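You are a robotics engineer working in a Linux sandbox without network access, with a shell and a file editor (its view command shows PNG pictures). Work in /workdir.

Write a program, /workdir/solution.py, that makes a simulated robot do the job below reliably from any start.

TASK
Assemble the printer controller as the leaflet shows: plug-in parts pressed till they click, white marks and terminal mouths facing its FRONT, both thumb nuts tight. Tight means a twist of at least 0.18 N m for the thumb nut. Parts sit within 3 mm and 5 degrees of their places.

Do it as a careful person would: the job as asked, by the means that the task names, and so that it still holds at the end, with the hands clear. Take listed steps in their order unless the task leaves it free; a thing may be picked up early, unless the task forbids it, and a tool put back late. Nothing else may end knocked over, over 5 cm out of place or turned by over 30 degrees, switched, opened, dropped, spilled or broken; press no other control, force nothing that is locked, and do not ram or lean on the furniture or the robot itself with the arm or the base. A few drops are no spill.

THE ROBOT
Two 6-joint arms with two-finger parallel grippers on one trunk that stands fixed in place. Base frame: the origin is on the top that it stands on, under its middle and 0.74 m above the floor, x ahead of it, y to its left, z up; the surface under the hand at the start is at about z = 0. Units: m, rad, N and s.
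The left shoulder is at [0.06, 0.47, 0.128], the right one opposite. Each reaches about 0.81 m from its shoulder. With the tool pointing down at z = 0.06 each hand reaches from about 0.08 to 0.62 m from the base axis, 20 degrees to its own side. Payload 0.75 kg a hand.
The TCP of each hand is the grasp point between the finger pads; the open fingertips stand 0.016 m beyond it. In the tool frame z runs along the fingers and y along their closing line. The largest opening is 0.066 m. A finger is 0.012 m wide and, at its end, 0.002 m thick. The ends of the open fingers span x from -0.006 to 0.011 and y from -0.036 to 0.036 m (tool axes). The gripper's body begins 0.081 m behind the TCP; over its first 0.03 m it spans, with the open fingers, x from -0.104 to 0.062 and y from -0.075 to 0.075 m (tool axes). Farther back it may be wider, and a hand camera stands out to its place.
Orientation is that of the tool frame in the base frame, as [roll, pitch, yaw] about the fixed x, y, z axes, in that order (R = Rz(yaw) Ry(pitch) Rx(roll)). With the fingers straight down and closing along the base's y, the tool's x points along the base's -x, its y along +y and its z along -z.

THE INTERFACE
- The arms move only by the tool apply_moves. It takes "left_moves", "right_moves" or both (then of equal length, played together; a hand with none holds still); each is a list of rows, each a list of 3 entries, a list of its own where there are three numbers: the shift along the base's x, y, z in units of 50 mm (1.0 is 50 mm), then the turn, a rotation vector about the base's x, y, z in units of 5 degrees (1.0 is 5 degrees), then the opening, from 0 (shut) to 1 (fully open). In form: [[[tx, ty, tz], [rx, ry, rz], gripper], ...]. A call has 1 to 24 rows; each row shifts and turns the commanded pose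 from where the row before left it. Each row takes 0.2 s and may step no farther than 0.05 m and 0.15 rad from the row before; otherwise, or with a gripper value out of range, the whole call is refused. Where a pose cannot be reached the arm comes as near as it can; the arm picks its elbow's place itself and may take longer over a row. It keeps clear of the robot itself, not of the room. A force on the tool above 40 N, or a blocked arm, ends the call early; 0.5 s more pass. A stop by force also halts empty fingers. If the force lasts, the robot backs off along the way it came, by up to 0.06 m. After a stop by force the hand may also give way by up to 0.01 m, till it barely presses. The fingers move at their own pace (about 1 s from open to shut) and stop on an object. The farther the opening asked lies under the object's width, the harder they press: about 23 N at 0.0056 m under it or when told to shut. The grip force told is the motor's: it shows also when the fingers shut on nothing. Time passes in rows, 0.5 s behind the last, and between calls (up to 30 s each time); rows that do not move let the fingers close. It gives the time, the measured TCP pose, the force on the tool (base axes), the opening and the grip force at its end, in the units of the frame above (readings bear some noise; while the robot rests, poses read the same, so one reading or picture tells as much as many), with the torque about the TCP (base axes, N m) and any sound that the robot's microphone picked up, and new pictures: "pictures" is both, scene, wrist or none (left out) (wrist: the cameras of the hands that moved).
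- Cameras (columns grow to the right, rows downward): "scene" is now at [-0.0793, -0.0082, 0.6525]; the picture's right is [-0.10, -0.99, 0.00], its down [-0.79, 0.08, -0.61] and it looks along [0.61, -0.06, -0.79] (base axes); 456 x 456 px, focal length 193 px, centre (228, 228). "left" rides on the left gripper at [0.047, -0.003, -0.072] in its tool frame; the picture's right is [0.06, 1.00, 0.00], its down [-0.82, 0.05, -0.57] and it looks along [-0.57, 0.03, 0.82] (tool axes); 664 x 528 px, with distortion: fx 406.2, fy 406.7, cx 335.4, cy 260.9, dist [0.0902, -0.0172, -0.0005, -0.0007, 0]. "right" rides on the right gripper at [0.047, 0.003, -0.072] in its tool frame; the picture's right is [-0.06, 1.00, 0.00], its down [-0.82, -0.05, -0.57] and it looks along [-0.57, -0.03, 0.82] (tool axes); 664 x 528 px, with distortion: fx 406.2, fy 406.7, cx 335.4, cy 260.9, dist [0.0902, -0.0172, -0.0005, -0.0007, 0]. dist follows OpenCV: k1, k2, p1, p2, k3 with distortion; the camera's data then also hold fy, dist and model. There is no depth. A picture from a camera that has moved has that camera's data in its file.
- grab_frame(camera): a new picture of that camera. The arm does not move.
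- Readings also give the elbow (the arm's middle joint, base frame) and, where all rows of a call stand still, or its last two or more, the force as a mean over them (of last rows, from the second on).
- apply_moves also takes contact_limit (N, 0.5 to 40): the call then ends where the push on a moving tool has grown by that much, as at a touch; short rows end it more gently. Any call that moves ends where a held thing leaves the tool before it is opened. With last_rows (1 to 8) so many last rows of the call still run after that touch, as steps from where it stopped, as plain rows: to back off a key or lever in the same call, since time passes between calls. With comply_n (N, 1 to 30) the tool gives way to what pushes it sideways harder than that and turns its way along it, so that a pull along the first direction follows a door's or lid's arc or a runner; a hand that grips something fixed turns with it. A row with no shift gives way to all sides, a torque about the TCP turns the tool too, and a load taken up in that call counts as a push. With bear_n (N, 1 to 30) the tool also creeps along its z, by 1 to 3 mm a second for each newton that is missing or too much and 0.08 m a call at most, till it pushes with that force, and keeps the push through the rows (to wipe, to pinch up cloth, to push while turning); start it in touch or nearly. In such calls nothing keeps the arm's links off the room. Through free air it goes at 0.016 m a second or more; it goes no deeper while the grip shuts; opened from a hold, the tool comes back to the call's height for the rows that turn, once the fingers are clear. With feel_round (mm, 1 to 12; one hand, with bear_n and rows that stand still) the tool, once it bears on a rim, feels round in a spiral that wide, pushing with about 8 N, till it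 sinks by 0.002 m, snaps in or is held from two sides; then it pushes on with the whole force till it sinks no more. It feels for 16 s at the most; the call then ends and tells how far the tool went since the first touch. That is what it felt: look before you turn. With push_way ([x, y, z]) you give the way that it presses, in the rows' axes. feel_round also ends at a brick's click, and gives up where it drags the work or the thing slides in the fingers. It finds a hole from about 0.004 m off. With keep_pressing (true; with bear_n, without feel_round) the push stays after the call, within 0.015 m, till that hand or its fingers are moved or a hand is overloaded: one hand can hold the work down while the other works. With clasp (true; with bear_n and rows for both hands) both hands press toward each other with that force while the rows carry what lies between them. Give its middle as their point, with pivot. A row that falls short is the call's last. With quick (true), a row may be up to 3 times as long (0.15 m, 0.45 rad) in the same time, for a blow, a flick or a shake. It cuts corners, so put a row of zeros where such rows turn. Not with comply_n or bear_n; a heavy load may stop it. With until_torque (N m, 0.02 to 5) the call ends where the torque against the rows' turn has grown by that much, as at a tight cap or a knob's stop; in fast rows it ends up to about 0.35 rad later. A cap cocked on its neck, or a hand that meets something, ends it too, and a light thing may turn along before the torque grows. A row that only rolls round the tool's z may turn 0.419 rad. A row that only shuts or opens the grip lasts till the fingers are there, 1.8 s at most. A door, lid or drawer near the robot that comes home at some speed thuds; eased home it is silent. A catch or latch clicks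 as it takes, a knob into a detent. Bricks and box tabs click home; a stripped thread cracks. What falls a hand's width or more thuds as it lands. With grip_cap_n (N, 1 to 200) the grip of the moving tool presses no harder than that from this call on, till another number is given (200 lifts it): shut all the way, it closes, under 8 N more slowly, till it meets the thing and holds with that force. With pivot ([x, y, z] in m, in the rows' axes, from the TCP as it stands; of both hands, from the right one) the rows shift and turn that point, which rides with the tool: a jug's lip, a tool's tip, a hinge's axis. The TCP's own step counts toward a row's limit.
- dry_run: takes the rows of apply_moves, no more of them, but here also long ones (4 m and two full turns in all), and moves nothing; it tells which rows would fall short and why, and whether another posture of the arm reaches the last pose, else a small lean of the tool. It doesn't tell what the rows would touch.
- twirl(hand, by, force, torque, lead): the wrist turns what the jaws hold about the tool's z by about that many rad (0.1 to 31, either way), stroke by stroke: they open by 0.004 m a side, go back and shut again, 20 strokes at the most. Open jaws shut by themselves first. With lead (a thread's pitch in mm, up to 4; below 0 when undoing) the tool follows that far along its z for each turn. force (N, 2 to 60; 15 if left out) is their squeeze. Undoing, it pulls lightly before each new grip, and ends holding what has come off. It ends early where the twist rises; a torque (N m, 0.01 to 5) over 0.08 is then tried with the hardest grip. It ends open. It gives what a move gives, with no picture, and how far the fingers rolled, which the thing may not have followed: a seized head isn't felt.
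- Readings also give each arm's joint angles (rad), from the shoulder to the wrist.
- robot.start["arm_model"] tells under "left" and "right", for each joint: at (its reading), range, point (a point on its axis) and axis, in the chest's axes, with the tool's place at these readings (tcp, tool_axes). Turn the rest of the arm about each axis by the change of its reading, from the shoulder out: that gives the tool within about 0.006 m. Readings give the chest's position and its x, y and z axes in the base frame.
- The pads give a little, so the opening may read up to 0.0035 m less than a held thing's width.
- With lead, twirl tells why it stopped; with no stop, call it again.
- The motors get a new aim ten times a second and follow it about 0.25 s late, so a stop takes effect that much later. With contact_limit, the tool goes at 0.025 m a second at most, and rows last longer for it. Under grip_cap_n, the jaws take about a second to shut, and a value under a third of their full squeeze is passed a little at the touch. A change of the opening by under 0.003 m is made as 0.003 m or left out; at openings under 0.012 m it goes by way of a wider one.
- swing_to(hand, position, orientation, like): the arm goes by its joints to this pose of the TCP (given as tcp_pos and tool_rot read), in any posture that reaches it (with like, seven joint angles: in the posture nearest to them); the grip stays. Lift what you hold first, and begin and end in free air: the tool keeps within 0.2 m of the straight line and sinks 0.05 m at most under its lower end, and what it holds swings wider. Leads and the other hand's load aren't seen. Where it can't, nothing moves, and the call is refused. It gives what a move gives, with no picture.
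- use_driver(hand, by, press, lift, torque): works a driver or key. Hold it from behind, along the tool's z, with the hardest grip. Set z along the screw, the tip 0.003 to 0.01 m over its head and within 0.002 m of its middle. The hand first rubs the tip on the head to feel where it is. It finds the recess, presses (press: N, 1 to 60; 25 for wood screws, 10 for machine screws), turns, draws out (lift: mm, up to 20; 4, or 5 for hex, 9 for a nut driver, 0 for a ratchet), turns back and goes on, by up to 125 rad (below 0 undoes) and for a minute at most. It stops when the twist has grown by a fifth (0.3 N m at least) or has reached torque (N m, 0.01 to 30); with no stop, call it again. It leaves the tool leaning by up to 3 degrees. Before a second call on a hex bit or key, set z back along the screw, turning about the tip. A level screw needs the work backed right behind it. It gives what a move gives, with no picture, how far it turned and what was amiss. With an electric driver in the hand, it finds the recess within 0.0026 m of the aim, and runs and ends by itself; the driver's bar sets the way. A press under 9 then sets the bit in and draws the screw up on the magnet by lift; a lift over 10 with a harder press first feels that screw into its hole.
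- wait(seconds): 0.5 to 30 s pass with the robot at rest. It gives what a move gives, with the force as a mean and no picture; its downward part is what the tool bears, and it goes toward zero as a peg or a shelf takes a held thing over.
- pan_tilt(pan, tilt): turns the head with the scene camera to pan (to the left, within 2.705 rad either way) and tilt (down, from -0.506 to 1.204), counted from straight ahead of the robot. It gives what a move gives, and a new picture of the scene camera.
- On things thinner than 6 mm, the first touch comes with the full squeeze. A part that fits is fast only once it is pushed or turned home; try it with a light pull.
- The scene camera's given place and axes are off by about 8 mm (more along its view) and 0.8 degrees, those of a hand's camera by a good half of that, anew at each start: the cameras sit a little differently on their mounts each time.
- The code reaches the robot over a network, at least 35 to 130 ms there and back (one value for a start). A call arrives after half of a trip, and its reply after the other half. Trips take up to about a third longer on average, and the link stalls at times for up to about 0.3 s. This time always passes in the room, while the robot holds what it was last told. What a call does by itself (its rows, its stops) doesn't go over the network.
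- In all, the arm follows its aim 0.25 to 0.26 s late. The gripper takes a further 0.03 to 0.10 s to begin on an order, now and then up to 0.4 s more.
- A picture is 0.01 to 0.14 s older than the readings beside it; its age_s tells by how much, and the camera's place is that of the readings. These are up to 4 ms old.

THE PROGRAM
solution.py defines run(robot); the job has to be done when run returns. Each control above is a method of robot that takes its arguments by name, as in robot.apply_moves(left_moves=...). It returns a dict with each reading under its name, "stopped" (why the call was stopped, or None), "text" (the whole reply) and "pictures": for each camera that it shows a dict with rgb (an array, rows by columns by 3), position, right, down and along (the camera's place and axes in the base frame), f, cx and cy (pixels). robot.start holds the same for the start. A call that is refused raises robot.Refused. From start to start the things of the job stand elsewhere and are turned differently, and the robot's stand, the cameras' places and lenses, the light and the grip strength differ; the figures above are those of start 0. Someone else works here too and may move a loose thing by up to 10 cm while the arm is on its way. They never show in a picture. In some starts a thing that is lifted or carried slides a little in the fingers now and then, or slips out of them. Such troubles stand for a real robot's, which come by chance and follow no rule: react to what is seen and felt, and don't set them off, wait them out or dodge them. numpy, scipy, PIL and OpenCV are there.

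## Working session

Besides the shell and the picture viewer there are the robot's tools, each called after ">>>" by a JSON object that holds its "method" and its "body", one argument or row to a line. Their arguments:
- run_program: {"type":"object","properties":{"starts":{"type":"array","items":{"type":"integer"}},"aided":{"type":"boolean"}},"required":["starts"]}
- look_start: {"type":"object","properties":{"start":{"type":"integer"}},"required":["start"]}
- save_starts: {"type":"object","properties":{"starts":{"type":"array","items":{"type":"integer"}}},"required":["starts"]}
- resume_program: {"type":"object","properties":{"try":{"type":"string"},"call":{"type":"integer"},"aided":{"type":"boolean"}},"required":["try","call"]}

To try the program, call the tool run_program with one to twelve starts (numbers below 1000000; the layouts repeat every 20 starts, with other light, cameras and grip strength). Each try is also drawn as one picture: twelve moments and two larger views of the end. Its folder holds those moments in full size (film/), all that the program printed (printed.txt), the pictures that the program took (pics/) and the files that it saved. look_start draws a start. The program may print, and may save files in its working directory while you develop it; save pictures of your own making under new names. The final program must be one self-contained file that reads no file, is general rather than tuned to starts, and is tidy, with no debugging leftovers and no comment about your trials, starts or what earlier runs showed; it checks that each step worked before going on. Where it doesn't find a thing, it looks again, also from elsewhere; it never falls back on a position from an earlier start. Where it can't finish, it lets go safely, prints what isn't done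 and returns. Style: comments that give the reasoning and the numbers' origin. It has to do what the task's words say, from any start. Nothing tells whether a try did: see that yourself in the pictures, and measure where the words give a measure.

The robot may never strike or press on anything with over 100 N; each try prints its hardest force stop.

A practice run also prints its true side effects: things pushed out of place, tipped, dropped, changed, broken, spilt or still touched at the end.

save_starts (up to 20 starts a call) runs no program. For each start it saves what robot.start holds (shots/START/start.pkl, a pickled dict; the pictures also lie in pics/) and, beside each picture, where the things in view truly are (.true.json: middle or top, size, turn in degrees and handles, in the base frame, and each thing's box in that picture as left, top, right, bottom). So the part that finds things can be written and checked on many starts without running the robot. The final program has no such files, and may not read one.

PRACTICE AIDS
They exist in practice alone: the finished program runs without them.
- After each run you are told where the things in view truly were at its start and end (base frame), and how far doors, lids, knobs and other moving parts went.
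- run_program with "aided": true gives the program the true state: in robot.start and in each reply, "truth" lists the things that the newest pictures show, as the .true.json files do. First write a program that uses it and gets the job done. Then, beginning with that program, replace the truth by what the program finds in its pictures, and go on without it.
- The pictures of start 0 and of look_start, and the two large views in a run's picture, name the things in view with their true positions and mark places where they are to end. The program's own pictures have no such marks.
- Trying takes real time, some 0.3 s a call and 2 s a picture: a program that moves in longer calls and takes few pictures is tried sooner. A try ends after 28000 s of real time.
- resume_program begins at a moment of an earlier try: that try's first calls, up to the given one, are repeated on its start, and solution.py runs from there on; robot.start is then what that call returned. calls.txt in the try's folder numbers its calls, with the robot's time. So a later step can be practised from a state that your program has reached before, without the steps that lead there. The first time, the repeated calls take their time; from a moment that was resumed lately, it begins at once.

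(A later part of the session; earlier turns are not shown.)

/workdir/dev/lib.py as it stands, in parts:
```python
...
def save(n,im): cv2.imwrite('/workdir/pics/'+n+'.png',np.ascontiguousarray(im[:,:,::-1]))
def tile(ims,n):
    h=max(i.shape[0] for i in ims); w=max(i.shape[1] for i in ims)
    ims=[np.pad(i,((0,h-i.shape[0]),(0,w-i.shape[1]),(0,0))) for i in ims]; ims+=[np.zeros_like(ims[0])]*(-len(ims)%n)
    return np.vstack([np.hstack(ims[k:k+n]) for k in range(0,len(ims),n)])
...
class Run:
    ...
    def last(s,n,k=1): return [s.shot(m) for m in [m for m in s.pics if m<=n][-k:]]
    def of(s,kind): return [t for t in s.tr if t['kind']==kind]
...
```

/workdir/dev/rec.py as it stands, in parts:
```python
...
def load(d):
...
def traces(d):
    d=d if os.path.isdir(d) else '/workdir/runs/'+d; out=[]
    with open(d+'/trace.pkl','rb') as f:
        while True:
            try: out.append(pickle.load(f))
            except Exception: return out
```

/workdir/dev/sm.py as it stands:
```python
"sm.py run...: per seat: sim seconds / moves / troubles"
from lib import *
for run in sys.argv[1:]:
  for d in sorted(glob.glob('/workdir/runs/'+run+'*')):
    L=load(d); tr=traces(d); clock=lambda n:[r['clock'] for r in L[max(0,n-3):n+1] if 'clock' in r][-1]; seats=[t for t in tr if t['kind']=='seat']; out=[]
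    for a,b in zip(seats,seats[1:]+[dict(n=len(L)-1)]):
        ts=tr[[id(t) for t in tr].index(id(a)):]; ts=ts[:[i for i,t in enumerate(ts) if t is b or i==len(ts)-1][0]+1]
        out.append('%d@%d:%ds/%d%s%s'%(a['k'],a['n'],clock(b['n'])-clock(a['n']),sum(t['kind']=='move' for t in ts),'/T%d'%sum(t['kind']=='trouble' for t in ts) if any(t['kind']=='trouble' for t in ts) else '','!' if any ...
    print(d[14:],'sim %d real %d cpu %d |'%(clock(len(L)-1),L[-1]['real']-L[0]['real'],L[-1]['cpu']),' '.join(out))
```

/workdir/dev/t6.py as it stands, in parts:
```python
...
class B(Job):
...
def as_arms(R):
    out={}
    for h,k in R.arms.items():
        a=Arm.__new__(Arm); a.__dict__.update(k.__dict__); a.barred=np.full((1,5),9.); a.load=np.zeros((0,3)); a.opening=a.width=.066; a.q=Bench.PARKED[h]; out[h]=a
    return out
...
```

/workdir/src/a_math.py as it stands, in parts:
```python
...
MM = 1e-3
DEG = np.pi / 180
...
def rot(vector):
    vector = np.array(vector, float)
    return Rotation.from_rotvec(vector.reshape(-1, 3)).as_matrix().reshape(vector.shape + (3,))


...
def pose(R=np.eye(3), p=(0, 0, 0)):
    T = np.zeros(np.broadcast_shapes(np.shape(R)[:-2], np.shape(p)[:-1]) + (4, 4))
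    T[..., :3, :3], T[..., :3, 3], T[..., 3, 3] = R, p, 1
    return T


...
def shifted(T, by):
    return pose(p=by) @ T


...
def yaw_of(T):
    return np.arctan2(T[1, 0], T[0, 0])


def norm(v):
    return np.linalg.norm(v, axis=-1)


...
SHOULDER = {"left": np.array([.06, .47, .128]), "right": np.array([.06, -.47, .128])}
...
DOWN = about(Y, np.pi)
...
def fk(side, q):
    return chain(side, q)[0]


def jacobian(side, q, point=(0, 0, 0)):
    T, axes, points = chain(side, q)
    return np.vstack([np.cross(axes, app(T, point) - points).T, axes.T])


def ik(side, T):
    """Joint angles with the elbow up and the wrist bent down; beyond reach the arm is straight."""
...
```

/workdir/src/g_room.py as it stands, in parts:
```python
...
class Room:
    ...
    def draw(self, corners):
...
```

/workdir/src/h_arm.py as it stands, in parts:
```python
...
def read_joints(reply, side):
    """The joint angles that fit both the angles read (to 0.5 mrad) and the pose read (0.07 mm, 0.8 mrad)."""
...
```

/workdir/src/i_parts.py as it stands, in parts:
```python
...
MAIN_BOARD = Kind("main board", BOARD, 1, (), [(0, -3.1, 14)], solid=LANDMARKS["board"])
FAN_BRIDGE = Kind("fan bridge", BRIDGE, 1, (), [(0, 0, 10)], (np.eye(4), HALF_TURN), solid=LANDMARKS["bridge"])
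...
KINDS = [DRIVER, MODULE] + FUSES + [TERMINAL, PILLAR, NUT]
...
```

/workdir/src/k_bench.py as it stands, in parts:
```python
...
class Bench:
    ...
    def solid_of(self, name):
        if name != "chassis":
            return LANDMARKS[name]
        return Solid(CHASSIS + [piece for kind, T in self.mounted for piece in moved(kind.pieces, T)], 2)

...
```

```bash
cd /workdir/dev; python sm.py 030 | cut -c1-420; python tv.py 030_start20 420 950 | grep -v "held\|before" | cut -c1-170 | head -70
```

```text
030_start20 sim 4223 real 6735 cpu 466 | 0@99:88s/1 1@151:166s/2 2@227:193s/2/T1 3@323:91s/1 4@372:89s/1 5@413:379s/2/T4 6@544:925s/2/T3! 7@968:152s/2 8@1038:94s/1 9@1088:161s/2 10@1168:195s/3 11@1271:298s/4/T1 12@1413:186s/3 13@1509:94s/1 14@1565:92s/1 15@1615:69s/1 16@1657:604s/3/T20! 17@1926:77s/1/T22!
030_start23 sim 3601 real 5720 cpu 283 | 0@101:76s/1 1@143:88s/1 2@190:87s/1 3@240:116s/1 4@293:97s/1 5@345:79s/1 6@391:192s/3 7@498:174s/3 8@583:98s/1 9@632:192s/3 10@733:267s/4/T1 11@868:203s/3 12@982:189s/3 13@1083:91s/1 14@1137:87s/1 15@1186:86s/1 16@1241:428s/3/T2 17@1484:776s/0/T1!
030_start24 sim 2810 real 5241 cpu 193 | 0@99:82s/1 1@151:110s/1 2@204:106s/1 3@258:82s/1 4@300:85s/1 5@348:66s/1 6@384:160s/2 7@476:138s/2 8@540:108s/1 9@600:157s/2 10@687:161s/2 11@769:202s/3 12@880:132s/2 13@954:84s/1 14@1002:103s/1 15@1065:80s/1 16@1119:367s/2/T1 17@1328:314s/1/T1
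030_start27 sim 3553 real 6175 cpu 267 | 0@99:83s/1 1@151:113s/1 2@202:89s/1 3@251:79s/1 4@297:125s/1 5@360:207s/3 6@477:168s/2 7@559:158s/2 8@629:666s/0/T1! 9@914:130s/2 10@985:134s/2 11@1062:190s/3 12@1164:202s/3 13@1268:102s/1 14@1318:73s/1 15@1356:70s/1 16@1402:319s/2 17@1582:363s/2/T2
030_start29 sim 3315 real 5724 cpu 245 | 0@98:71s/1 1@131:104s/1 2@177:105s/1 3@227:117s/1 4@284:173s/2 5@376:211s/1 6@473:236s/3/T1 7@570:170s/2 8@645:94s/1 9@696:200s/3 10@798:220s/3 11@898:121s/2 12@962:137s/2 13@1036:102s/1 14@1092:102s/1 15@1142:81s/1 16@1187:344s/2/T1 17@1367:456s/2/T2
030_start31 sim 1119 real 1543 cpu 376 | 0@104:833s/1/T15!
030_start32 sim 3685 real 6503 cpu 354 | 0@102:92s/1 1@153:87s/1 2@200:78s/1 3@245:76s/1 4@285:83s/1 5@331:84s/1 6@370:353s/5/T1 7@539:128s/2 8@607:134s/1 9@673:193s/3 10@768:209s/3/T1 11@871:216s/3/T1 12@977:156s/2 13@1060:100s/1 14@1120:92s/1 15@1176:76s/1 16@1220:933s/11/T12! 17@1703:321s/1/T1
030_start34 sim 4008 real 6554 cpu 299 | 0@99:79s/1 1@151:147s/2 2@217:119s/1 3@275:104s/1 4@324:88s/1 5@370:144s/2 6@443:203s/3 7@550:314s/3/T1 8@712:177s/2 9@787:194s/3 10@890:189s/3 11@995:129s/2 12@1059:139s/2 13@1134:103s/1 14@1193:122s/1 15@1260:84s/1 16@1310:521s/4/T3 17@1597:890s/15/T1!
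030_start35 sim 3021 real 5356 cpu 178 | 0@103:79s/1 1@152:93s/1 2@201:128s/2 3@267:94s/1 4@318:84s/1 5@357:116s/1 6@413:208s/3 7@515:212s/3 8@621:115s/1 9@674:155s/2 10@750:170s/2 11@831:141s/2 12@897:204s/3 13@998:155s/2 14@1078:99s/1 15@1137:66s/1 16@1181:333s/2/T1 17@1368:264s/1
030_start39 sim 4380 real 9224 cpu 769 | 0@98:83s/1 1@142:109s/1 2@200:89s/1 3@256:90s/1 4@299:84s/1 5@352:179s/2 6@430:573s/7/T2 7@707:156s/2 8@777:111s/1 9@830:225s/3 10@945:158s/2 11@1026:151s/2 12@1108:191s/3 13@1199:111s/1 14@1253:129s/1 15@1318:89s/1 16@1372:865s/7/T20! 17@1779:704s/1/T22!
429 gripped 13.9 of 14.7 [-0.   0.   0.3]
444 hover [0.1 0.1 7.4 | 0 -0 -0] 
446 borne [-0.1 0.4 6.1 | 0 0 -0] 
447 borne [-0.7 1.4 4.9 | -0 -0 -1] the right tool went since the first touch: [0.0013, 0.0008, -0.0011]
450 chassis [-0.4 -0.1 0.7 | -0 0 -0] a 0.25 n 1168 
450 trouble the chassis is not where it was
455 found [14.1 2.6 4.6 | -2 3 5] a 0.31 n 5890 
460 found [0.6 -1.3 13.7 | -4 -4 -2] a 0.41 n 7922 
460 trouble the chassis is not in sight
464 found [0.5 0.5 2.2 | 0 -1 -0] a 0.37 n 6008 
468 found [4.8 0.9 7.4 | 0 -1 0] a 0.35 n 6747 
468 trouble the chassis is not in sight
472 found [1.5 0.6 6.5 | 0 -2 -0] a 0.39 n 6367 
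476 found [1.6 0.0 9.7 | -2 -2 0] a 0.46 n 7312 
476 trouble the chassis is not in sight
481 found [0.4 0.8 2.5 | 1 -0 -0] a 0.33 n 6209 
504 stock 3 moto 241,1,10 t0 w0.87 a0.71 l0.6
504 move motor driver right final cost 0.2 tilt 0 lean 8/8 w 14.7 gap 3.5 tip [ 2  1 11] y [0 1 0] z [-0.1  0.  -1. ]
511 gripped 13.9 of 14.7 [ 1.  -0.   0.4]
530 hover [-0.2 -0.3 8.6 | -0 0 0] 
532 borne [-0.7 1.0 4.4 | 0 0 0] 
533 borne [0.4 0.2 2.8 | 1 1 -0] the right tool went since the first touch: [-0.0008, -0.0015, -0.0019]
534 pressed [-1.5 2.1 -1.7 | 1 2 -0] heard: snap
543 result [0.2 0.4 0.1 | 0 -0 -1] a 0.82 col 366
544 ckpt 6 1273.0
544 seat 6 red fuse
550 stock 3 red  489,-322,13 t88 w0.85 a0.67 l0.6
550 move red fuse right final cost 6.3 tilt 88 lean 51/38 w 18.5 gap 3.5 tip [ 1  0 14] y [0 1 0] z [-0.6  0.  -0.8]
558 gripped 17.9 of 18.5 [0.7 0.  0.9]
589 hover [-0.5 0.3 9.2 | -1 -3 -0] 
591 borne [-2.4 1.4 6.3 | 0 1 -0] 
592 borne [1.9 1.6 -3.2 | 1 1 -0] the right tool went since the first touch: [0.0003, -0.0045, -0.0095] stopped in row 5 (right hand): it sank a
595 chassis [1.4 0.7 -0.8 | 0 0 -0] a 0.42 n 2028 
595 chassis [-0.2 -0.5 -0.2 | 0 -0 -0] a 0.47 n 1544 
599 chassis [0.3 0.4 0.5 | 0 0 -1] a 0.39 n 1398 
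618 hover [-0.4 0.1 8.9 | -1 -2 0] 
627 result [0.9 0.0 3.5 | -1 11 1] a 0.46 col 2
632 result [-0.1 -0.6 2.2 | -5 -4 -1] a 0.35 col -14
632 trouble the red fuse is not in its seat
652 stock 6 pill 330,-160,10 t0 w0.85 a0.86 l1.0
707 stock 25 term 227,-288,16 t90 w1.09 a0.68 l0.3; term 134,-190,7 t90 w0.86 a0.67 l0.3; term 139,-321,6 t90 w1.19 a0.79 l0.5; term 254,-421,8 t90 w1.00 a0.76 l0.6; blue
715 stock 3 
736 stock 9 red  406,-52,36 t90 w0.10 a0.73 l1.0; thum 426,92,18 t63 w0.30 a0.62 l0.6
743 stock 3 
787 stock 18 
821 stock 13 term 253,-422,7 t90 w0.99 a0.70 l0.4
866 stock 19 term 227,-288,16 t90 w0.99 a0.64 l0.3; term 140,-321,7 t90 w1.00 a0.70 l0.4; term 134,-190,7 t90 w1.15 a0.81 l0.4; term 253,-422,8 t90 w0.86 a0.62 l0.3
908 stock 20 red  405,-52,36 t93 w0.12 a0.79 l1.0; blue 461,-266,13 t90 w0.85 a0.77 l0.3; netw 306,-222,13 t3 w0.23 a0.66 l0.8; thum 442,-311,10 t0 w0.78 a0.66 l0.3; thum
915 stock 3 red  406,-52,36 t93 w0.21 a0.68 l1.0
915 move red fuse right final cost 7.6 tilt 93 lean 56/38 w 18.5 gap 2.0 tip [ 1  0 14] y [0 1 0] z [-0.6  0.  -0.8]
930 gripped 19.3 of 18.5 [ 0.  -0.  -1.4]
949 trouble HOPELESS too long
```

```bash
cd /workdir/dev; cat > v4.py <<'EOF'
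from t6 import *
run=sys.argv[1]; R=Run(run); ALL=KINDS+[MAIN_BOARD,FAN_BRIDGE]; ims=[]
for n in map(int,sys.argv[2:]):
    ck=[t for t in R.of('ckpt') if t['n']<=n][-1]
    b=B(as_arms(R),dict(ck['places']),[],R.leaflet); b.mounted=[(ALL[k],T) for k,T in ck['mounted']]
    f=[t for t in R.tr if t['kind'] in('found','chassis') and t['n']==n][0]; s=R.last(n,1)[0]
    print(n,s.arm.side,f['agreed'],(b.mounted[0][1][:3,3]/MM).round(1),yaw_of(b.mounted[0][1])/DEG)
    ims.append(draw(s,[(b.solid_of('chassis'),f['T'])]))
save('a',tile(ims,2))
EOF
python v4.py 030_start20 450 455 464 476; ALL=1 python tv.py 030_start20 0 545 | grep "chassis\|found" | cut -c1-70 | paste - - | column -t -s$'\t'
```

```text
450 right 0.2508561643835616 [-0.5 -0.9 16. ] 0.061661238397376174
455 left 0.31375212224108656 [-0.5 -0.9 16. ] 0.061661238397376174
464 left 0.37316910785619173 [-0.5 -0.9 16. ] 0.061661238397376174
476 left 0.4559628008752735 [-0.5 -0.9 16. ] 0.061661238397376174bash: column: command not found
```

View /workdir/pics/a.png

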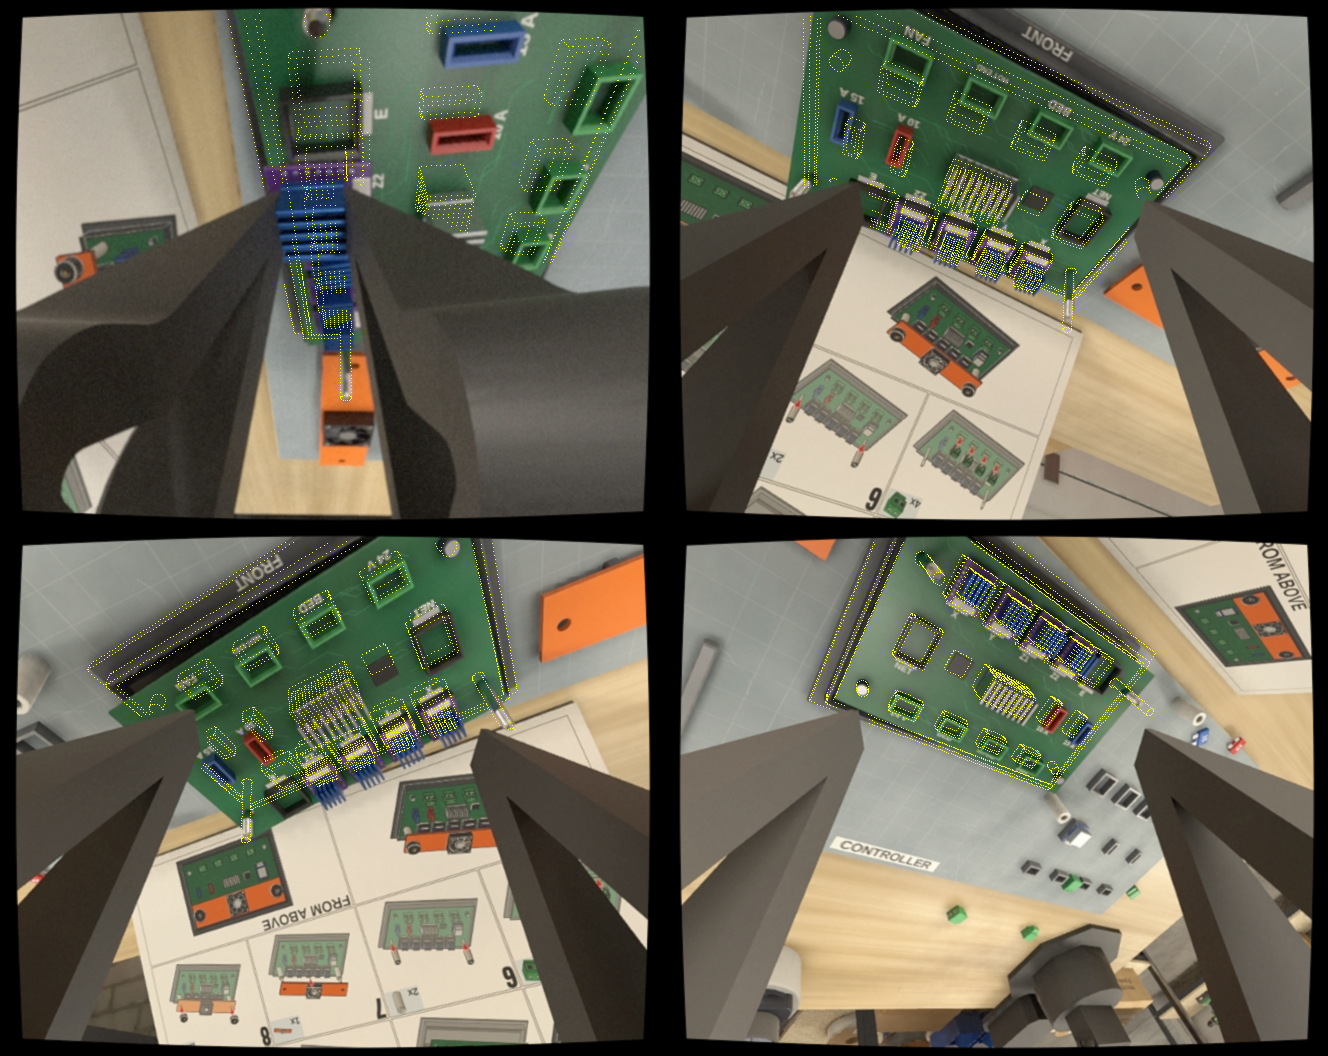

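```bash
cd /workdir/dev; cat > v5.py <<'EOF'
from lib import *
for run in sys.argv[1:]:
  for d in sorted(glob.glob('/workdir/runs/'+run+'*')):
    try: L=load(d); tr=traces(d)
    except Exception: continue
    n0=[t['n'] for t in tr if t['kind']=='seat' and t['k']>0]; out=[]; last=0
    if not n0: continue
    for r in L[n0[0]:]:
        for u in r.get('truth',[]):
            if u['name']=='main board':
                if abs(u['tilt']-last)>=1: out.append('%d(%.0fs):t%.0f z%.0f'%(r['n'],r['clock'],u['tilt'],u['centre'][2]/MM)); last=u['tilt']
    if out: print(d[14:],' '.join(out)[:400])
EOF
python v5.py 025 027 028 030; python - <<'EOF'
from lib import *
L=load('030_start20')
for r in L[444:452]: print(r['n'],r['call'],{k:v for k,v in r['kw'].items() if 'moves' not in k},len(r['kw'].get('right_moves',[])),np.round(r['right_tcp_pos'],4)*1000,r['right_wrist_force'])
EOF
```

```text
025_start1 314(737s):t1 z37 315(739s):t0 z35 622(1394s):t1 z36 623(1395s):t0 z35 759(1709s):t6 z45 760(1710s):t0 z35 823(1817s):t1 z37 824(1818s):t0 z35 1363(2952s):t2 z37 1364(2954s):t0 z35 1494(3228s):t1 z36 1495(3230s):t0 z35 1571(3369s):t1 z36 1572(3370s):t0 z35 1689(3615s):t1 z36 1690(3616s):t0 z35
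025_start10 386(830s):t2 z37 387(832s):t0 z35 480(1017s):t1 z36 481(1019s):t0 z35 918(1970s):t2 z37 919(1972s):t0 z35 1790(3798s):t1 z37 1791(3799s):t0 z35
025_start13 243(577s):t10 z45 244(578s):t0 z35 335(739s):t1 z36 336(741s):t0 z35 388(846s):t2 z37 389(847s):t0 z35 639(1362s):t1 z36 640(1364s):t0 z35 1201(2598s):t1 z36 1202(2600s):t0 z35
025_start2 272(634s):t1 z36 273(635s):t2 z37 274(636s):t0 z35 333(752s):t1 z38 334(754s):t0 z35 451(994s):t2 z37 452(995s):t0 z35 767(1630s):t4 z42 768(1632s):t0 z35 2632(6045s):t1 z36 2633(6046s):t0 z35
025_start8 701(1544s):t1 z36 706(1550s):t0 z35 725(1590s):t2 z38 726(1592s):t0 z35 931(2005s):t1 z37 932(2006s):t0 z35 1766(3842s):t1 z36 1767(3843s):t0 z35 3176(6440s):t2 z38 3177(6444s):t0 z35 3666(7287s):t1 z36 3667(7288s):t0 z35 3726(7396s):t1 z36 3727(7396s):t0 z35
027_start1 400(973s):t1 z39 401(974s):t0 z35 779(1772s):t1 z36 780(1772s):t0 z35 1137(2442s):t1 z36 1138(2444s):t0 z35
028_start12 303(658s):t2 z37 304(659s):t0 z35 358(749s):t2 z38 359(750s):t0 z35 402(848s):t3 z38 403(849s):t0 z35 696(1464s):t3 z42 697(1466s):t5 z45 698(1469s):t0 z35
028_start17 306(673s):t1 z37 307(674s):t0 z35 354(771s):t1 z36 355(772s):t0 z35 356(774s):t1 z36 357(776s):t0 z35 671(1376s):t2 z39 672(1378s):t7 z46 673(1379s):t0 z35 776(1586s):t1 z36 777(1587s):t0 z35
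028_start2 271(567s):t1 z36 272(568s):t3 z38 280(576s):t2 z38 281(577s):t3 z38 288(584s):t2 z38 297(600s):t0 z35 588(1204s):t17 z63 589(1206s):t0 z35
028_start6 245(526s):t2 z37 246(527s):t0 z35 451(944s):t3 z38 452(946s):t9 z44 453(947s):t0 z35 666(1375s):t5 z44 667(1377s):t0 z35 676(1387s):t1 z37 679(1390s):t0 z36 698(1430s):t1 z36 699(1431s):t0 z35 1120(2235s):t1 z36 1121(2237s):t0 z35
030_start20 299(662s):t1 z36 300(663s):t0 z35 348(768s):t2 z37 350(770s):t1 z36 351(771s):t0 z35 448(966s):t6 z47 449(968s):t9 z52 492(1176s):t0 z35 931(2112s):t5 z44 932(2114s):t0 z35 1073(2402s):t1 z36 1074(2403s):t0 z35 1943(4186s):t3 z40 1944(4187s):t4 z43 1947(4192s):t1 z37 1948(4193s):t2 z40 1949(4195s):t0 z35 1950(4196s):t3 z40 1951(4198s):t0 z36 1953(4200s):t3 z41 1954(4202s):t0 z35 1957(4207s):t2 z37
030_start23 233(506s):t2 z38 234(507s):t0 z35 287(622s):t2 z37 288(624s):t0 z35 383(796s):t2 z38 384(797s):t0 z35 1331(2557s):t1 z36 1332(2559s):t8 z49 1333(2562s):t0 z35 1405(2680s):t1 z36 1407(2683s):t0 z35
030_start24 377(787s):t2 z39 378(788s):t0 z35 469(944s):t1 z37 470(945s):t0 z35 1454(2706s):t1 z36 1460(2716s):t0 z35 1471(2732s):t1 z36 1474(2738s):t0 z35
030_start27 551(1123s):t1 z37 552(1124s):t0 z35 1507(3066s):t1 z36 1508(3067s):t0 z35 1575(3177s):t1 z36 1576(3179s):t0 z35 1727(3423s):t1 z37 1731(3429s):t0 z35
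030_start29 369(825s):t1 z38 370(826s):t0 z35 534(1189s):t2 z38 535(1191s):t0 z35 637(1439s):t1 z36 638(1440s):t0 z35 1274(2680s):t1 z36 1275(2682s):t0 z36 1528(3122s):t1 z37 1532(3130s):t0 z35 1540(3144s):t1 z37 1544(3152s):t0 z35 1561(3175s):t1 z37 1565(3183s):t0 z35 1581(3205s):t1 z36 1582(3206s):t0 z35 1597(3225s):t1 z37 1598(3227s):t2 z38 1601(3232s):t1 z36 1602(3234s):t0 z35 1614(3253s):t1 z36 1619(3259
030_start34 704(1439s):t1 z37 705(1440s):t0 z35 1505(2949s):t1 z37 1509(2956s):t0 z35 1518(2971s):t1 z36 1523(2980s):t0 z35 1536(2999s):t1 z36 1538(3003s):t0 z36 1550(3021s):t1 z36 1555(3030s):t0 z35 1565(3045s):t1 z36 1568(3050s):t0 z35
030_start35 195(459s):t2 z38 196(462s):t0 z35 305(668s):t1 z36 306(670s):t0 z35 404(875s):t2 z37 405(876s):t0 z35 1447(2890s):t1 z37 1450(2895s):t0 z35 1496(2967s):t1 z36 1498(2971s):t0 z35 1520(3004s):t1 z36 1521(3005s):t0 z35
030_start39 293(636s):t1 z36 294(637s):t0 z35 424(901s):t2 z37 425(902s):t5 z40 426(904s):t0 z35 1798(3714s):t3 z40 1799(3716s):t6 z46 1801(3718s):t5 z45 1802(3720s):t0 z35 1803(3721s):t3 z42 1804(3722s):t0 z36 1809(3733s):t57 z143 1812(3742s):t58 z140 1814(3759s):t59 z140 1818(3782s):t60 z139 1842(3920s):t59 z138 1852(3970s):t58 z137
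444 apply_moves {} 2 [452.1 -73.8  59.5] [3.7, 2.2, 7.0]
445 apply_moves {} 5 [452.3 -73.8  58.1] [5.8, 4.7, 12.6]
446 apply_moves {'bear_n': 5, 'push_way': [0, 0, -1]} 6 [452.3 -73.8  58.1] [2.1, 2.3, 7.5]
447 apply_moves {'bear_n': 5, 'push_way': [0, 0, -1], 'feel_round': 2.5} 5 [453.4 -73.   57. ] [-10.4, -10.8, 4.0]
448 apply_moves {} 5 [452.6 -72.9  76.5] [2.0, -0.1, -7.5]
449 apply_moves {} 4 [451.4 -70.  111.9] [3.7, 3.1, -3.0]
450 apply_moves {'pictures': 'wrist'} 1 [451.4 -69.9 112.3] [4.2, 3.5, -4.3]
451 apply_moves {} 20 [ 298.2 -469.6  254.4] [6.6, 0.4, 2.8]
```

```bash
cd /workdir/dev; for x in "028_start2 578 590" "028_start6 440 453" "028_start17 660 673" "028_start12 688 698" "030_start39 416 426" "030_start23 228 235"; do echo "== $x"; python tv.py $x | cut -c1-130; done; python - <<'EOF'
from lib import *
for run,a,b in (('028_start2',584,590),('030_start39',420,427),('030_start23',229,235)):
  L=load(run); print(run)
  for r in L[a:b]:
    h='right' if 'right_moves' in r['kw'] else 'left'
    print(r['n'],{k:v for k,v in r['kw'].items() if 'moves' not in k and k!='push_way'},len(r['kw'].get(h+'_moves',[])),np.round(r[h+'_tcp_pos'],4)*1000,r[h+'_wrist_force'],r[h+'_grip_width'])
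EOF
```

```text
== 028_start2 578 590
579 held [0.5 -0.0 -1.5 | 0 0 -0] a 0.45 n 56 w 17.8 near 0.56
580 held [-0.0 -0.0 0.0 | 0 0 -0] a 0.44 n 57 w 17.8 near 0.57
584 hover [-0.1 0.4 7.9 | -0 0 -0] 
586 borne [-1.1 1.0 7.1 | 0 0 -0] 
587 borne [-1.5 1.2 4.5 | 0 0 -1] the right tool went since the first touch: [-0.0001, 0.0004, -0.0025]
590 held [0.0 0.0 1.4 | -0 -0 0] a 0.83 n 70 w 17.8 near 0.66
590 chassis [-0.2 -1.3 2.2 | -0 -0 0] a 0.24 n 1128 
590 trouble the chassis is not where it was
== 028_start6 440 453
443 held [-0.1 0.0 0.2 | 0 -0 -0] a 0.83 n 277 w 13.8 near 0.52
443 hover [-0.1 0.4 7.8 | -0 0 -0] 
445 borne [-0.1 0.4 4.2 | 0 -0 -0] 
446 borne [0.8 0.3 2.1 | 1 1 -1] the right tool went since the first touch: [-0.001, -0.0011, -0.002]
447 pressed [-2.0 1.5 -1.3 | 2 2 -1] heard: snap
== 028_start17 660 673
663 hover [-0.2 0.1 6.8 | -0 1 0] 
665 borne [1.6 0.9 5.0 | 0 -0 -0] 
666 borne [-0.5 -1.0 2.5 | 1 -1 2] the left tool went since the first touch: [-0.0023, 0.0023, -0.0025]
667 pressed [1.9 0.4 -2.0 | 2 -2 1] heard: snap
== 028_start12 688 698
688 hover [0.2 0.2 6.7 | -0 1 -0] 
690 borne [0.9 0.6 3.8 | -0 0 0] 
691 borne [0.9 0.7 2.3 | 1 -1 1] the left tool went since the first touch: [-0.0006, 0.0003, -0.0014]
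692 pressed [1.3 0.6 -1.9 | 1 -1 1] heard: snap
== 030_start39 416 426
416 hover [-0.2 0.2 8.0 | 0 0 -0] 
418 borne [-0.8 1.0 4.2 | 0 0 -0] 
419 borne [-1.0 0.0 1.7 | 1 -0 -1] the right tool went since the first touch: [-0.0011, 0.0002, -0.0025]
420 pressed [-3.2 1.0 -3.4 | 1 1 -1] heard: snap
== 030_start23 228 235
229 hover [-0.2 -0.2 6.2 | -0 -0 0] 
231 borne [-1.6 0.6 4.3 | 1 1 0] 
232 borne [-0.6 0.0 0.6 | 2 4 -0] the right tool went since the first touch: [-0.001, -0.0021, -0.0042] heard: snap stopped in row
028_start2
584 {} 2 [349.9 -67.6  57.5] [-1.1, -1.4, 2.4] 0.0178
585 {} 5 [350.5 -66.7  56.5] [2.4, -1.1, 9.7] 0.0178
586 {'bear_n': 5} 6 [350.5 -66.7  56.5] [0.7, 0.0, 8.1] 0.0178
587 {'bear_n': 5, 'feel_round': 2.5} 5 [350.4 -66.2  53.9] [-0.8, -4.4, 10.7] 0.0178
588 {} 9 [346.7 -67.9  93. ] [4.6, 5.4, -12.4] 0.0178
589 {} 4 [347.9 -68.3 111.9] [2.2, 2.8, -4.1] 0.0178
030_start39
420 {'bear_n': 28} 12 [397.2 -40.7  51.2] [-3.8, -7.8, 29.5] 0.0139
421 {'bear_n': 2} 5 [396.8 -40.9  51.4] [-3.3, -7.1, 2.1] 0.0139
422 {} 2 [396.9 -42.2  51.5] [-2.4, -5.6, 0.5] 0.0139
423 {} 1 [394.7 -41.5  51.5] [-2.1, -5.6, 0.9] 0.0182
424 {} 5 [394.3 -44.4  60.5] [0.6, 0.5, -3.4] 0.0183
425 {} 4 [393.3 -46.   70.4] [3.8, 2.6, -5.3] 0.0182
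426 {} 6 [383.  -28.3 100.6] [-8.3, -13.6, -2.3] 0.0659
030_start23
229 {} 2 [391.5  22.8  63.7] [7.5, 9.5, -2.9] 0.0139
230 {} 5 [391.3  22.6  63. ] [11.0, 13.6, 1.3] 0.0139
231 {'bear_n': 5} 6 [392.   23.5  61.7] [6.6, 7.2, 7.1] 0.0139
232 {'bear_n': 5, 'feel_round': 2.5} 5 [391.2  21.   57.8] [-2.6, -3.0, 0.3] 0.0139
233 {} 2 [391.2  21.1  62.7] [1.1, 1.6, -3.9] 0.0139
234 {} 1 [391.3  21.3  63.5] [-2.5, -1.8, -4.2] 0.0178
```

```bash
cd /workdir/dev; cat ../src/a_math.py | sed -n 60,129p; cat > v6.py <<'EOF'
from lib import *
X_,Y_,E_=[],[],[]
for d in sorted(glob.glob('/workdir/runs/030*')):
    L=load(d)
    for h in ('left','right'):
        T=None
        # exact command: start pose unknown -> orientation DOWN, position offset fitted
        R=DOWN.copy(); p=np.array(L[0][h+'_tcp_pos']); rows=[]
        for r in L[1:]:
            kw=r['kw']
            if h+'_moves' not in kw: continue
            if 'bear_n' in kw or r.get('stopped') or 'out of reach' in r.get('text','') or 'refused' in r: break
            for t,w,g in kw[h+'_moves']: p=p+np.array(t)*.05; R=rot(np.array(w)*5*DEG)@R
            q=read_joints(r,h); w=np.r_[r[h+'_wrist_force'],r[h+'_ft_torque']]
            rows.append((pose(R,p),q,jacobian(h,q).T@w,len(kw[h+'_moves'])))
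        E_.append((h,rows))
pickle.dump(E_,open('v6.pkl','wb')); print([len(r) for h,r in E_])
from scipy.optimize import least_squares
def model(x,h,rows,off):
    T=np.array([r[0] for r in rows]); q=np.array([r[1] for r in rows]); tau=np.array([r[2] for r in rows])
    qc=ik(h,shifted(T,off*MM)); reach=norm((fk(h,q)[:,:3,3]-SHOULDER[h])[:,:2])
    return (qc-q)*1e3, tau, reach
for h,rows in E_[:6]:
    def res(x):
        d,tau,reach=model(x,h,rows,x[:3]); return (d-tau*x[3:9]-x[9:15]-np.outer(reach,[0,x[15],x[16],0,0,0])).ravel()
    s=least_squares(res,np.zeros(17),loss='soft_l1'); e=s.fun.reshape(-1,6); d,tau,reach=model(s.x,h,rows,s.x[:3])
    print(h,len(rows),'off',s.x[:3],'c',s.x[3:9],'b',s.x[9:],'res',e.std(0),'raw',d.std(0))
EOF
python v6.py
```

```text
    return np.linalg.norm(v, axis=-1)


def unit(v):
    return v / np.maximum(norm(v), 1e-12)[..., None]


def angle(a, b):
    return np.arccos(np.clip(np.sum(unit(a) * unit(b), -1), -1, 1))


def turn_onto(a, b):
    """The smallest rotation that takes direction a to direction b."""
    return rot(unit(np.cross(a, b + 1e-9 * (X + Y))) * angle(a, b)[..., None])


def blend(A, B, shares):
    """Poses on the straight way from A to B."""
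    shares = np.asarray(shares, float)[:, None]
    turn = rotvec(B[:3, :3] @ A[:3, :3].T)
    return pose(rot(shares * turn) @ A[:3, :3], A[:3, 3] + shares * (B[:3, 3] - A[:3, 3]))


# ------------------------------------------------------------- kinematics
# Both arms are the same chain, Rz Ry Ry Rz Ry Rz; lengths and ranges are
# those of robot.start["arm_model"].
SHOULDER = {"left": np.array([.06, .47, .128]), "right": np.array([.06, -.47, .128])}
UPPER_ARM, FOREARM, HAND = np.array([.05955, 0, .3]), .3, .1998
# The ranges are narrowed by 0.08 rad, and keep away from the straight elbow and the straight wrist.
Q_LOW = np.array([-2.97, -1.73, .7, -1.9, .3, -2.97])
Q_HIGH = np.array([2.97, 1.14, 3.02, 1.9, 2.12, 2.97])
DOWN = about(Y, np.pi)


def chain(side, q):
    """Tool pose, joint axes and a point on each axis."""
    R, axes = np.eye(3), []
    frames = []
    for j, axis in enumerate((Z, Y, Y, Z, Y, Z)):
        R = R @ about(axis, q[..., j])
        frames.append(R)
        axes.append(R @ axis)
    elbow = SHOULDER[side] + frames[1] @ UPPER_ARM
    wrist = elbow + FOREARM * axes[3]
    points = np.broadcast_arrays(SHOULDER[side], SHOULDER[side], elbow, wrist, wrist, wrist)
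    return pose(R, wrist + HAND * axes[5]), np.stack(axes, -2), np.stack(points, -2)


def fk(side, q):
    return chain(side, q)[0]


def jacobian(side, q, point=(0, 0, 0)):
    T, axes, points = chain(side, q)
    return np.vstack([np.cross(axes, app(T, point) - points).T, axes.T])


def ik(side, T):
    """Joint angles with the elbow up and the wrist bent down; beyond reach the arm is straight."""
    w = T[..., :3, 3] - HAND * T[..., :3, 2] - SHOULDER[side]
    upper, crank = norm(UPPER_ARM), np.arctan2(UPPER_ARM[0], UPPER_ARM[2])
    cos = (norm(w) ** 2 - upper ** 2 - FOREARM ** 2) / (2 * upper * FOREARM)
    bend = np.arccos(np.clip(cos, -1, 1))
    q1 = np.arctan2(w[..., 1], w[..., 0])
    lift = np.arctan2(norm(w[..., :2]), w[..., 2]) - np.arctan2(
        FOREARM * np.sin(bend), upper + FOREARM * np.cos(bend))
    W = about(Y, -lift - bend) @ about(Z, -q1) @ T[..., :3, :3]
    return np.stack([q1, lift - crank, bend + crank, np.arctan2(W[..., 1, 2], W[..., 0, 2]),
                     np.arccos(np.clip(W[..., 2, 2], -1, 1)),
                     np.arctan2(W[..., 2, 1], -W[..., 2, 0])], -1)
[56, 191, 44, 111, 56, 116, 53, 114, 42, 106, 51, 82, 55, 114, 53, 154, 54, 149, 47, 122]
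left 56 off [0.97 0.06 3.66] c [  3.25  -1.5   -2.79  -1.99  -0.27 -13.96] b [  0.92   8.88  -6.79  -1.21  -7.83   2.35 -36.97   4.79] res [ 2.98 11.12  6.03  4.05  5.88  3.82] raw [ 3.2  13.2   8.06  4.06  5.86  3.86]
right 191 off [0.42 1.3  3.9 ] c [-1.57 -5.54 -2.39  0.89  0.32  0.63] b [  0.53  -1.39  -2.88  -0.75  -2.55   1.32 -32.26  -7.8 ] res [ 8.88 11.83  8.5   6.73  7.53  8.02] raw [ 8.9  12.71  9.76  6.71  7.55  8.02]
left 44 off [-0.63  1.37 10.23] c [-0.43  3.84 -1.41 -1.57 -1.53 34.68] b [  0.77   1.95  -7.86   0.79  -1.49  -3.4  -51.06  17.42] res [ 3.25 10.18  4.51  4.45  4.54  4.92] raw [ 3.25 11.1   6.42  4.48  5.19  4.85]
right 111 off [-0.02  0.34  7.76] c [-0.42  2.06 -2.26 -0.36  1.06 -5.71] b [ -1.39  -1.04  -8.73   2.48   6.8    3.6  -39.05 -11.9 ] res [ 2.97 11.09  6.84  5.45  7.27  4.51] raw [ 2.98 11.71  9.15  5.44  7.22  4.53]
left 56 off [-1.52  1.91  9.65] c [ -1.41  -5.05  -2.36  -7.73  -0.99 -17.55] b [ -2.31 -14.45   2.06   1.13   5.71  -7.88  12.51 -35.48] res [3.94 9.6  9.64 3.21 7.14 4.86] raw [3.99 9.89 9.88 3.26 7.24 4.87]
right 116 off [ 0.71 -0.29  6.13] c [ -0.22  -3.07  -1.88  -6.86  -0.   -47.05] b [  0.17  -1.19   0.36   0.31   3.1    4.86 -25.69 -24.56] res [ 3.51 11.14  7.37  4.12  6.52  5.09] raw [ 3.52 11.89  8.94  4.31  6.52  5.47]
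```

```bash
cd /workdir/dev; python - <<'EOF'
from lib import *
L=load('030_start20')
for r in L[476:496]:
    kw=r['kw']; h='right' if 'right_moves' in kw else 'left'
    b=[(u['tilt'],round(u['centre'][2]*1000,1)) for u in r.get('truth',[]) if u['name']=='main board']
    print(r['n'],h,round(r['clock']),len(kw.get(h+'_moves',[])),np.round(r[h+'_tcp_pos'],3)*1000,r[h+'_grip_width'],b,[l for l in r['text'].splitlines() if l.startswith('heard')])
EOF
```

```text
476 left 1099 1 [412.  75. 231.] 0.0659 [(9, 52.0)] []
477 left 1114 6 [398.  47. 180.] 0.0659 [(9, 52.0)] []
478 left 1115 1 [398.  47. 179.] 0.0659 [(9, 52.0)] []
479 left 1119 17 [364.  12. 174.] 0.0659 [(9, 52.0)] []
480 left 1123 16 [330. -17. 172.] 0.0659 [(9, 52.0)] []
481 left 1123 1 [330. -17. 172.] 0.0659 [(9, 52.0)] []
482 left 1139 6 [293.  -8. 217.] 0.0659 [(9, 52.0)] []
483 left 1140 1 [293.  -8. 217.] 0.0659 [(9, 52.0)] []
484 left 1144 18 [391.  70. 231.] 0.0659 [(9, 52.0)] []
485 left 1145 1 [391.  70. 231.] 0.0659 [(9, 52.0)] []
486 left 1162 18 [301. 463. 254.] 0.0659 [(9, 52.0)] []
487 right 1163 1 [ 295. -471.  255.] 0.0139 [(9, 52.0)] []
488 right 1168 19 [ 375. -242.  193.] 0.0139 [(9, 52.0)] []
489 right 1172 18 [244.  -3.  67.] 0.0139 [(9, 52.0)] []
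490 right 1174 8 [244.  -3.  40.] 0.0139 [(9, 52.0)] []
491 right 1176 5 [244.  -2.  40.] 0.0139 [(9, 52.0)] []
492 right 1176 2 [244.  -2.  40.] 0.0139 [(0, 35.0)] []
493 right 1178 2 [244.  -2.  39.] 0.0139 [(0, 35.0)] []
494 right 1178 2 [244.  -2.  39.] 0.0139 [(0, 35.0)] []
495 right 1179 2 [244.  -2.  39.] 0.0139 [(0, 35.0)] []
```

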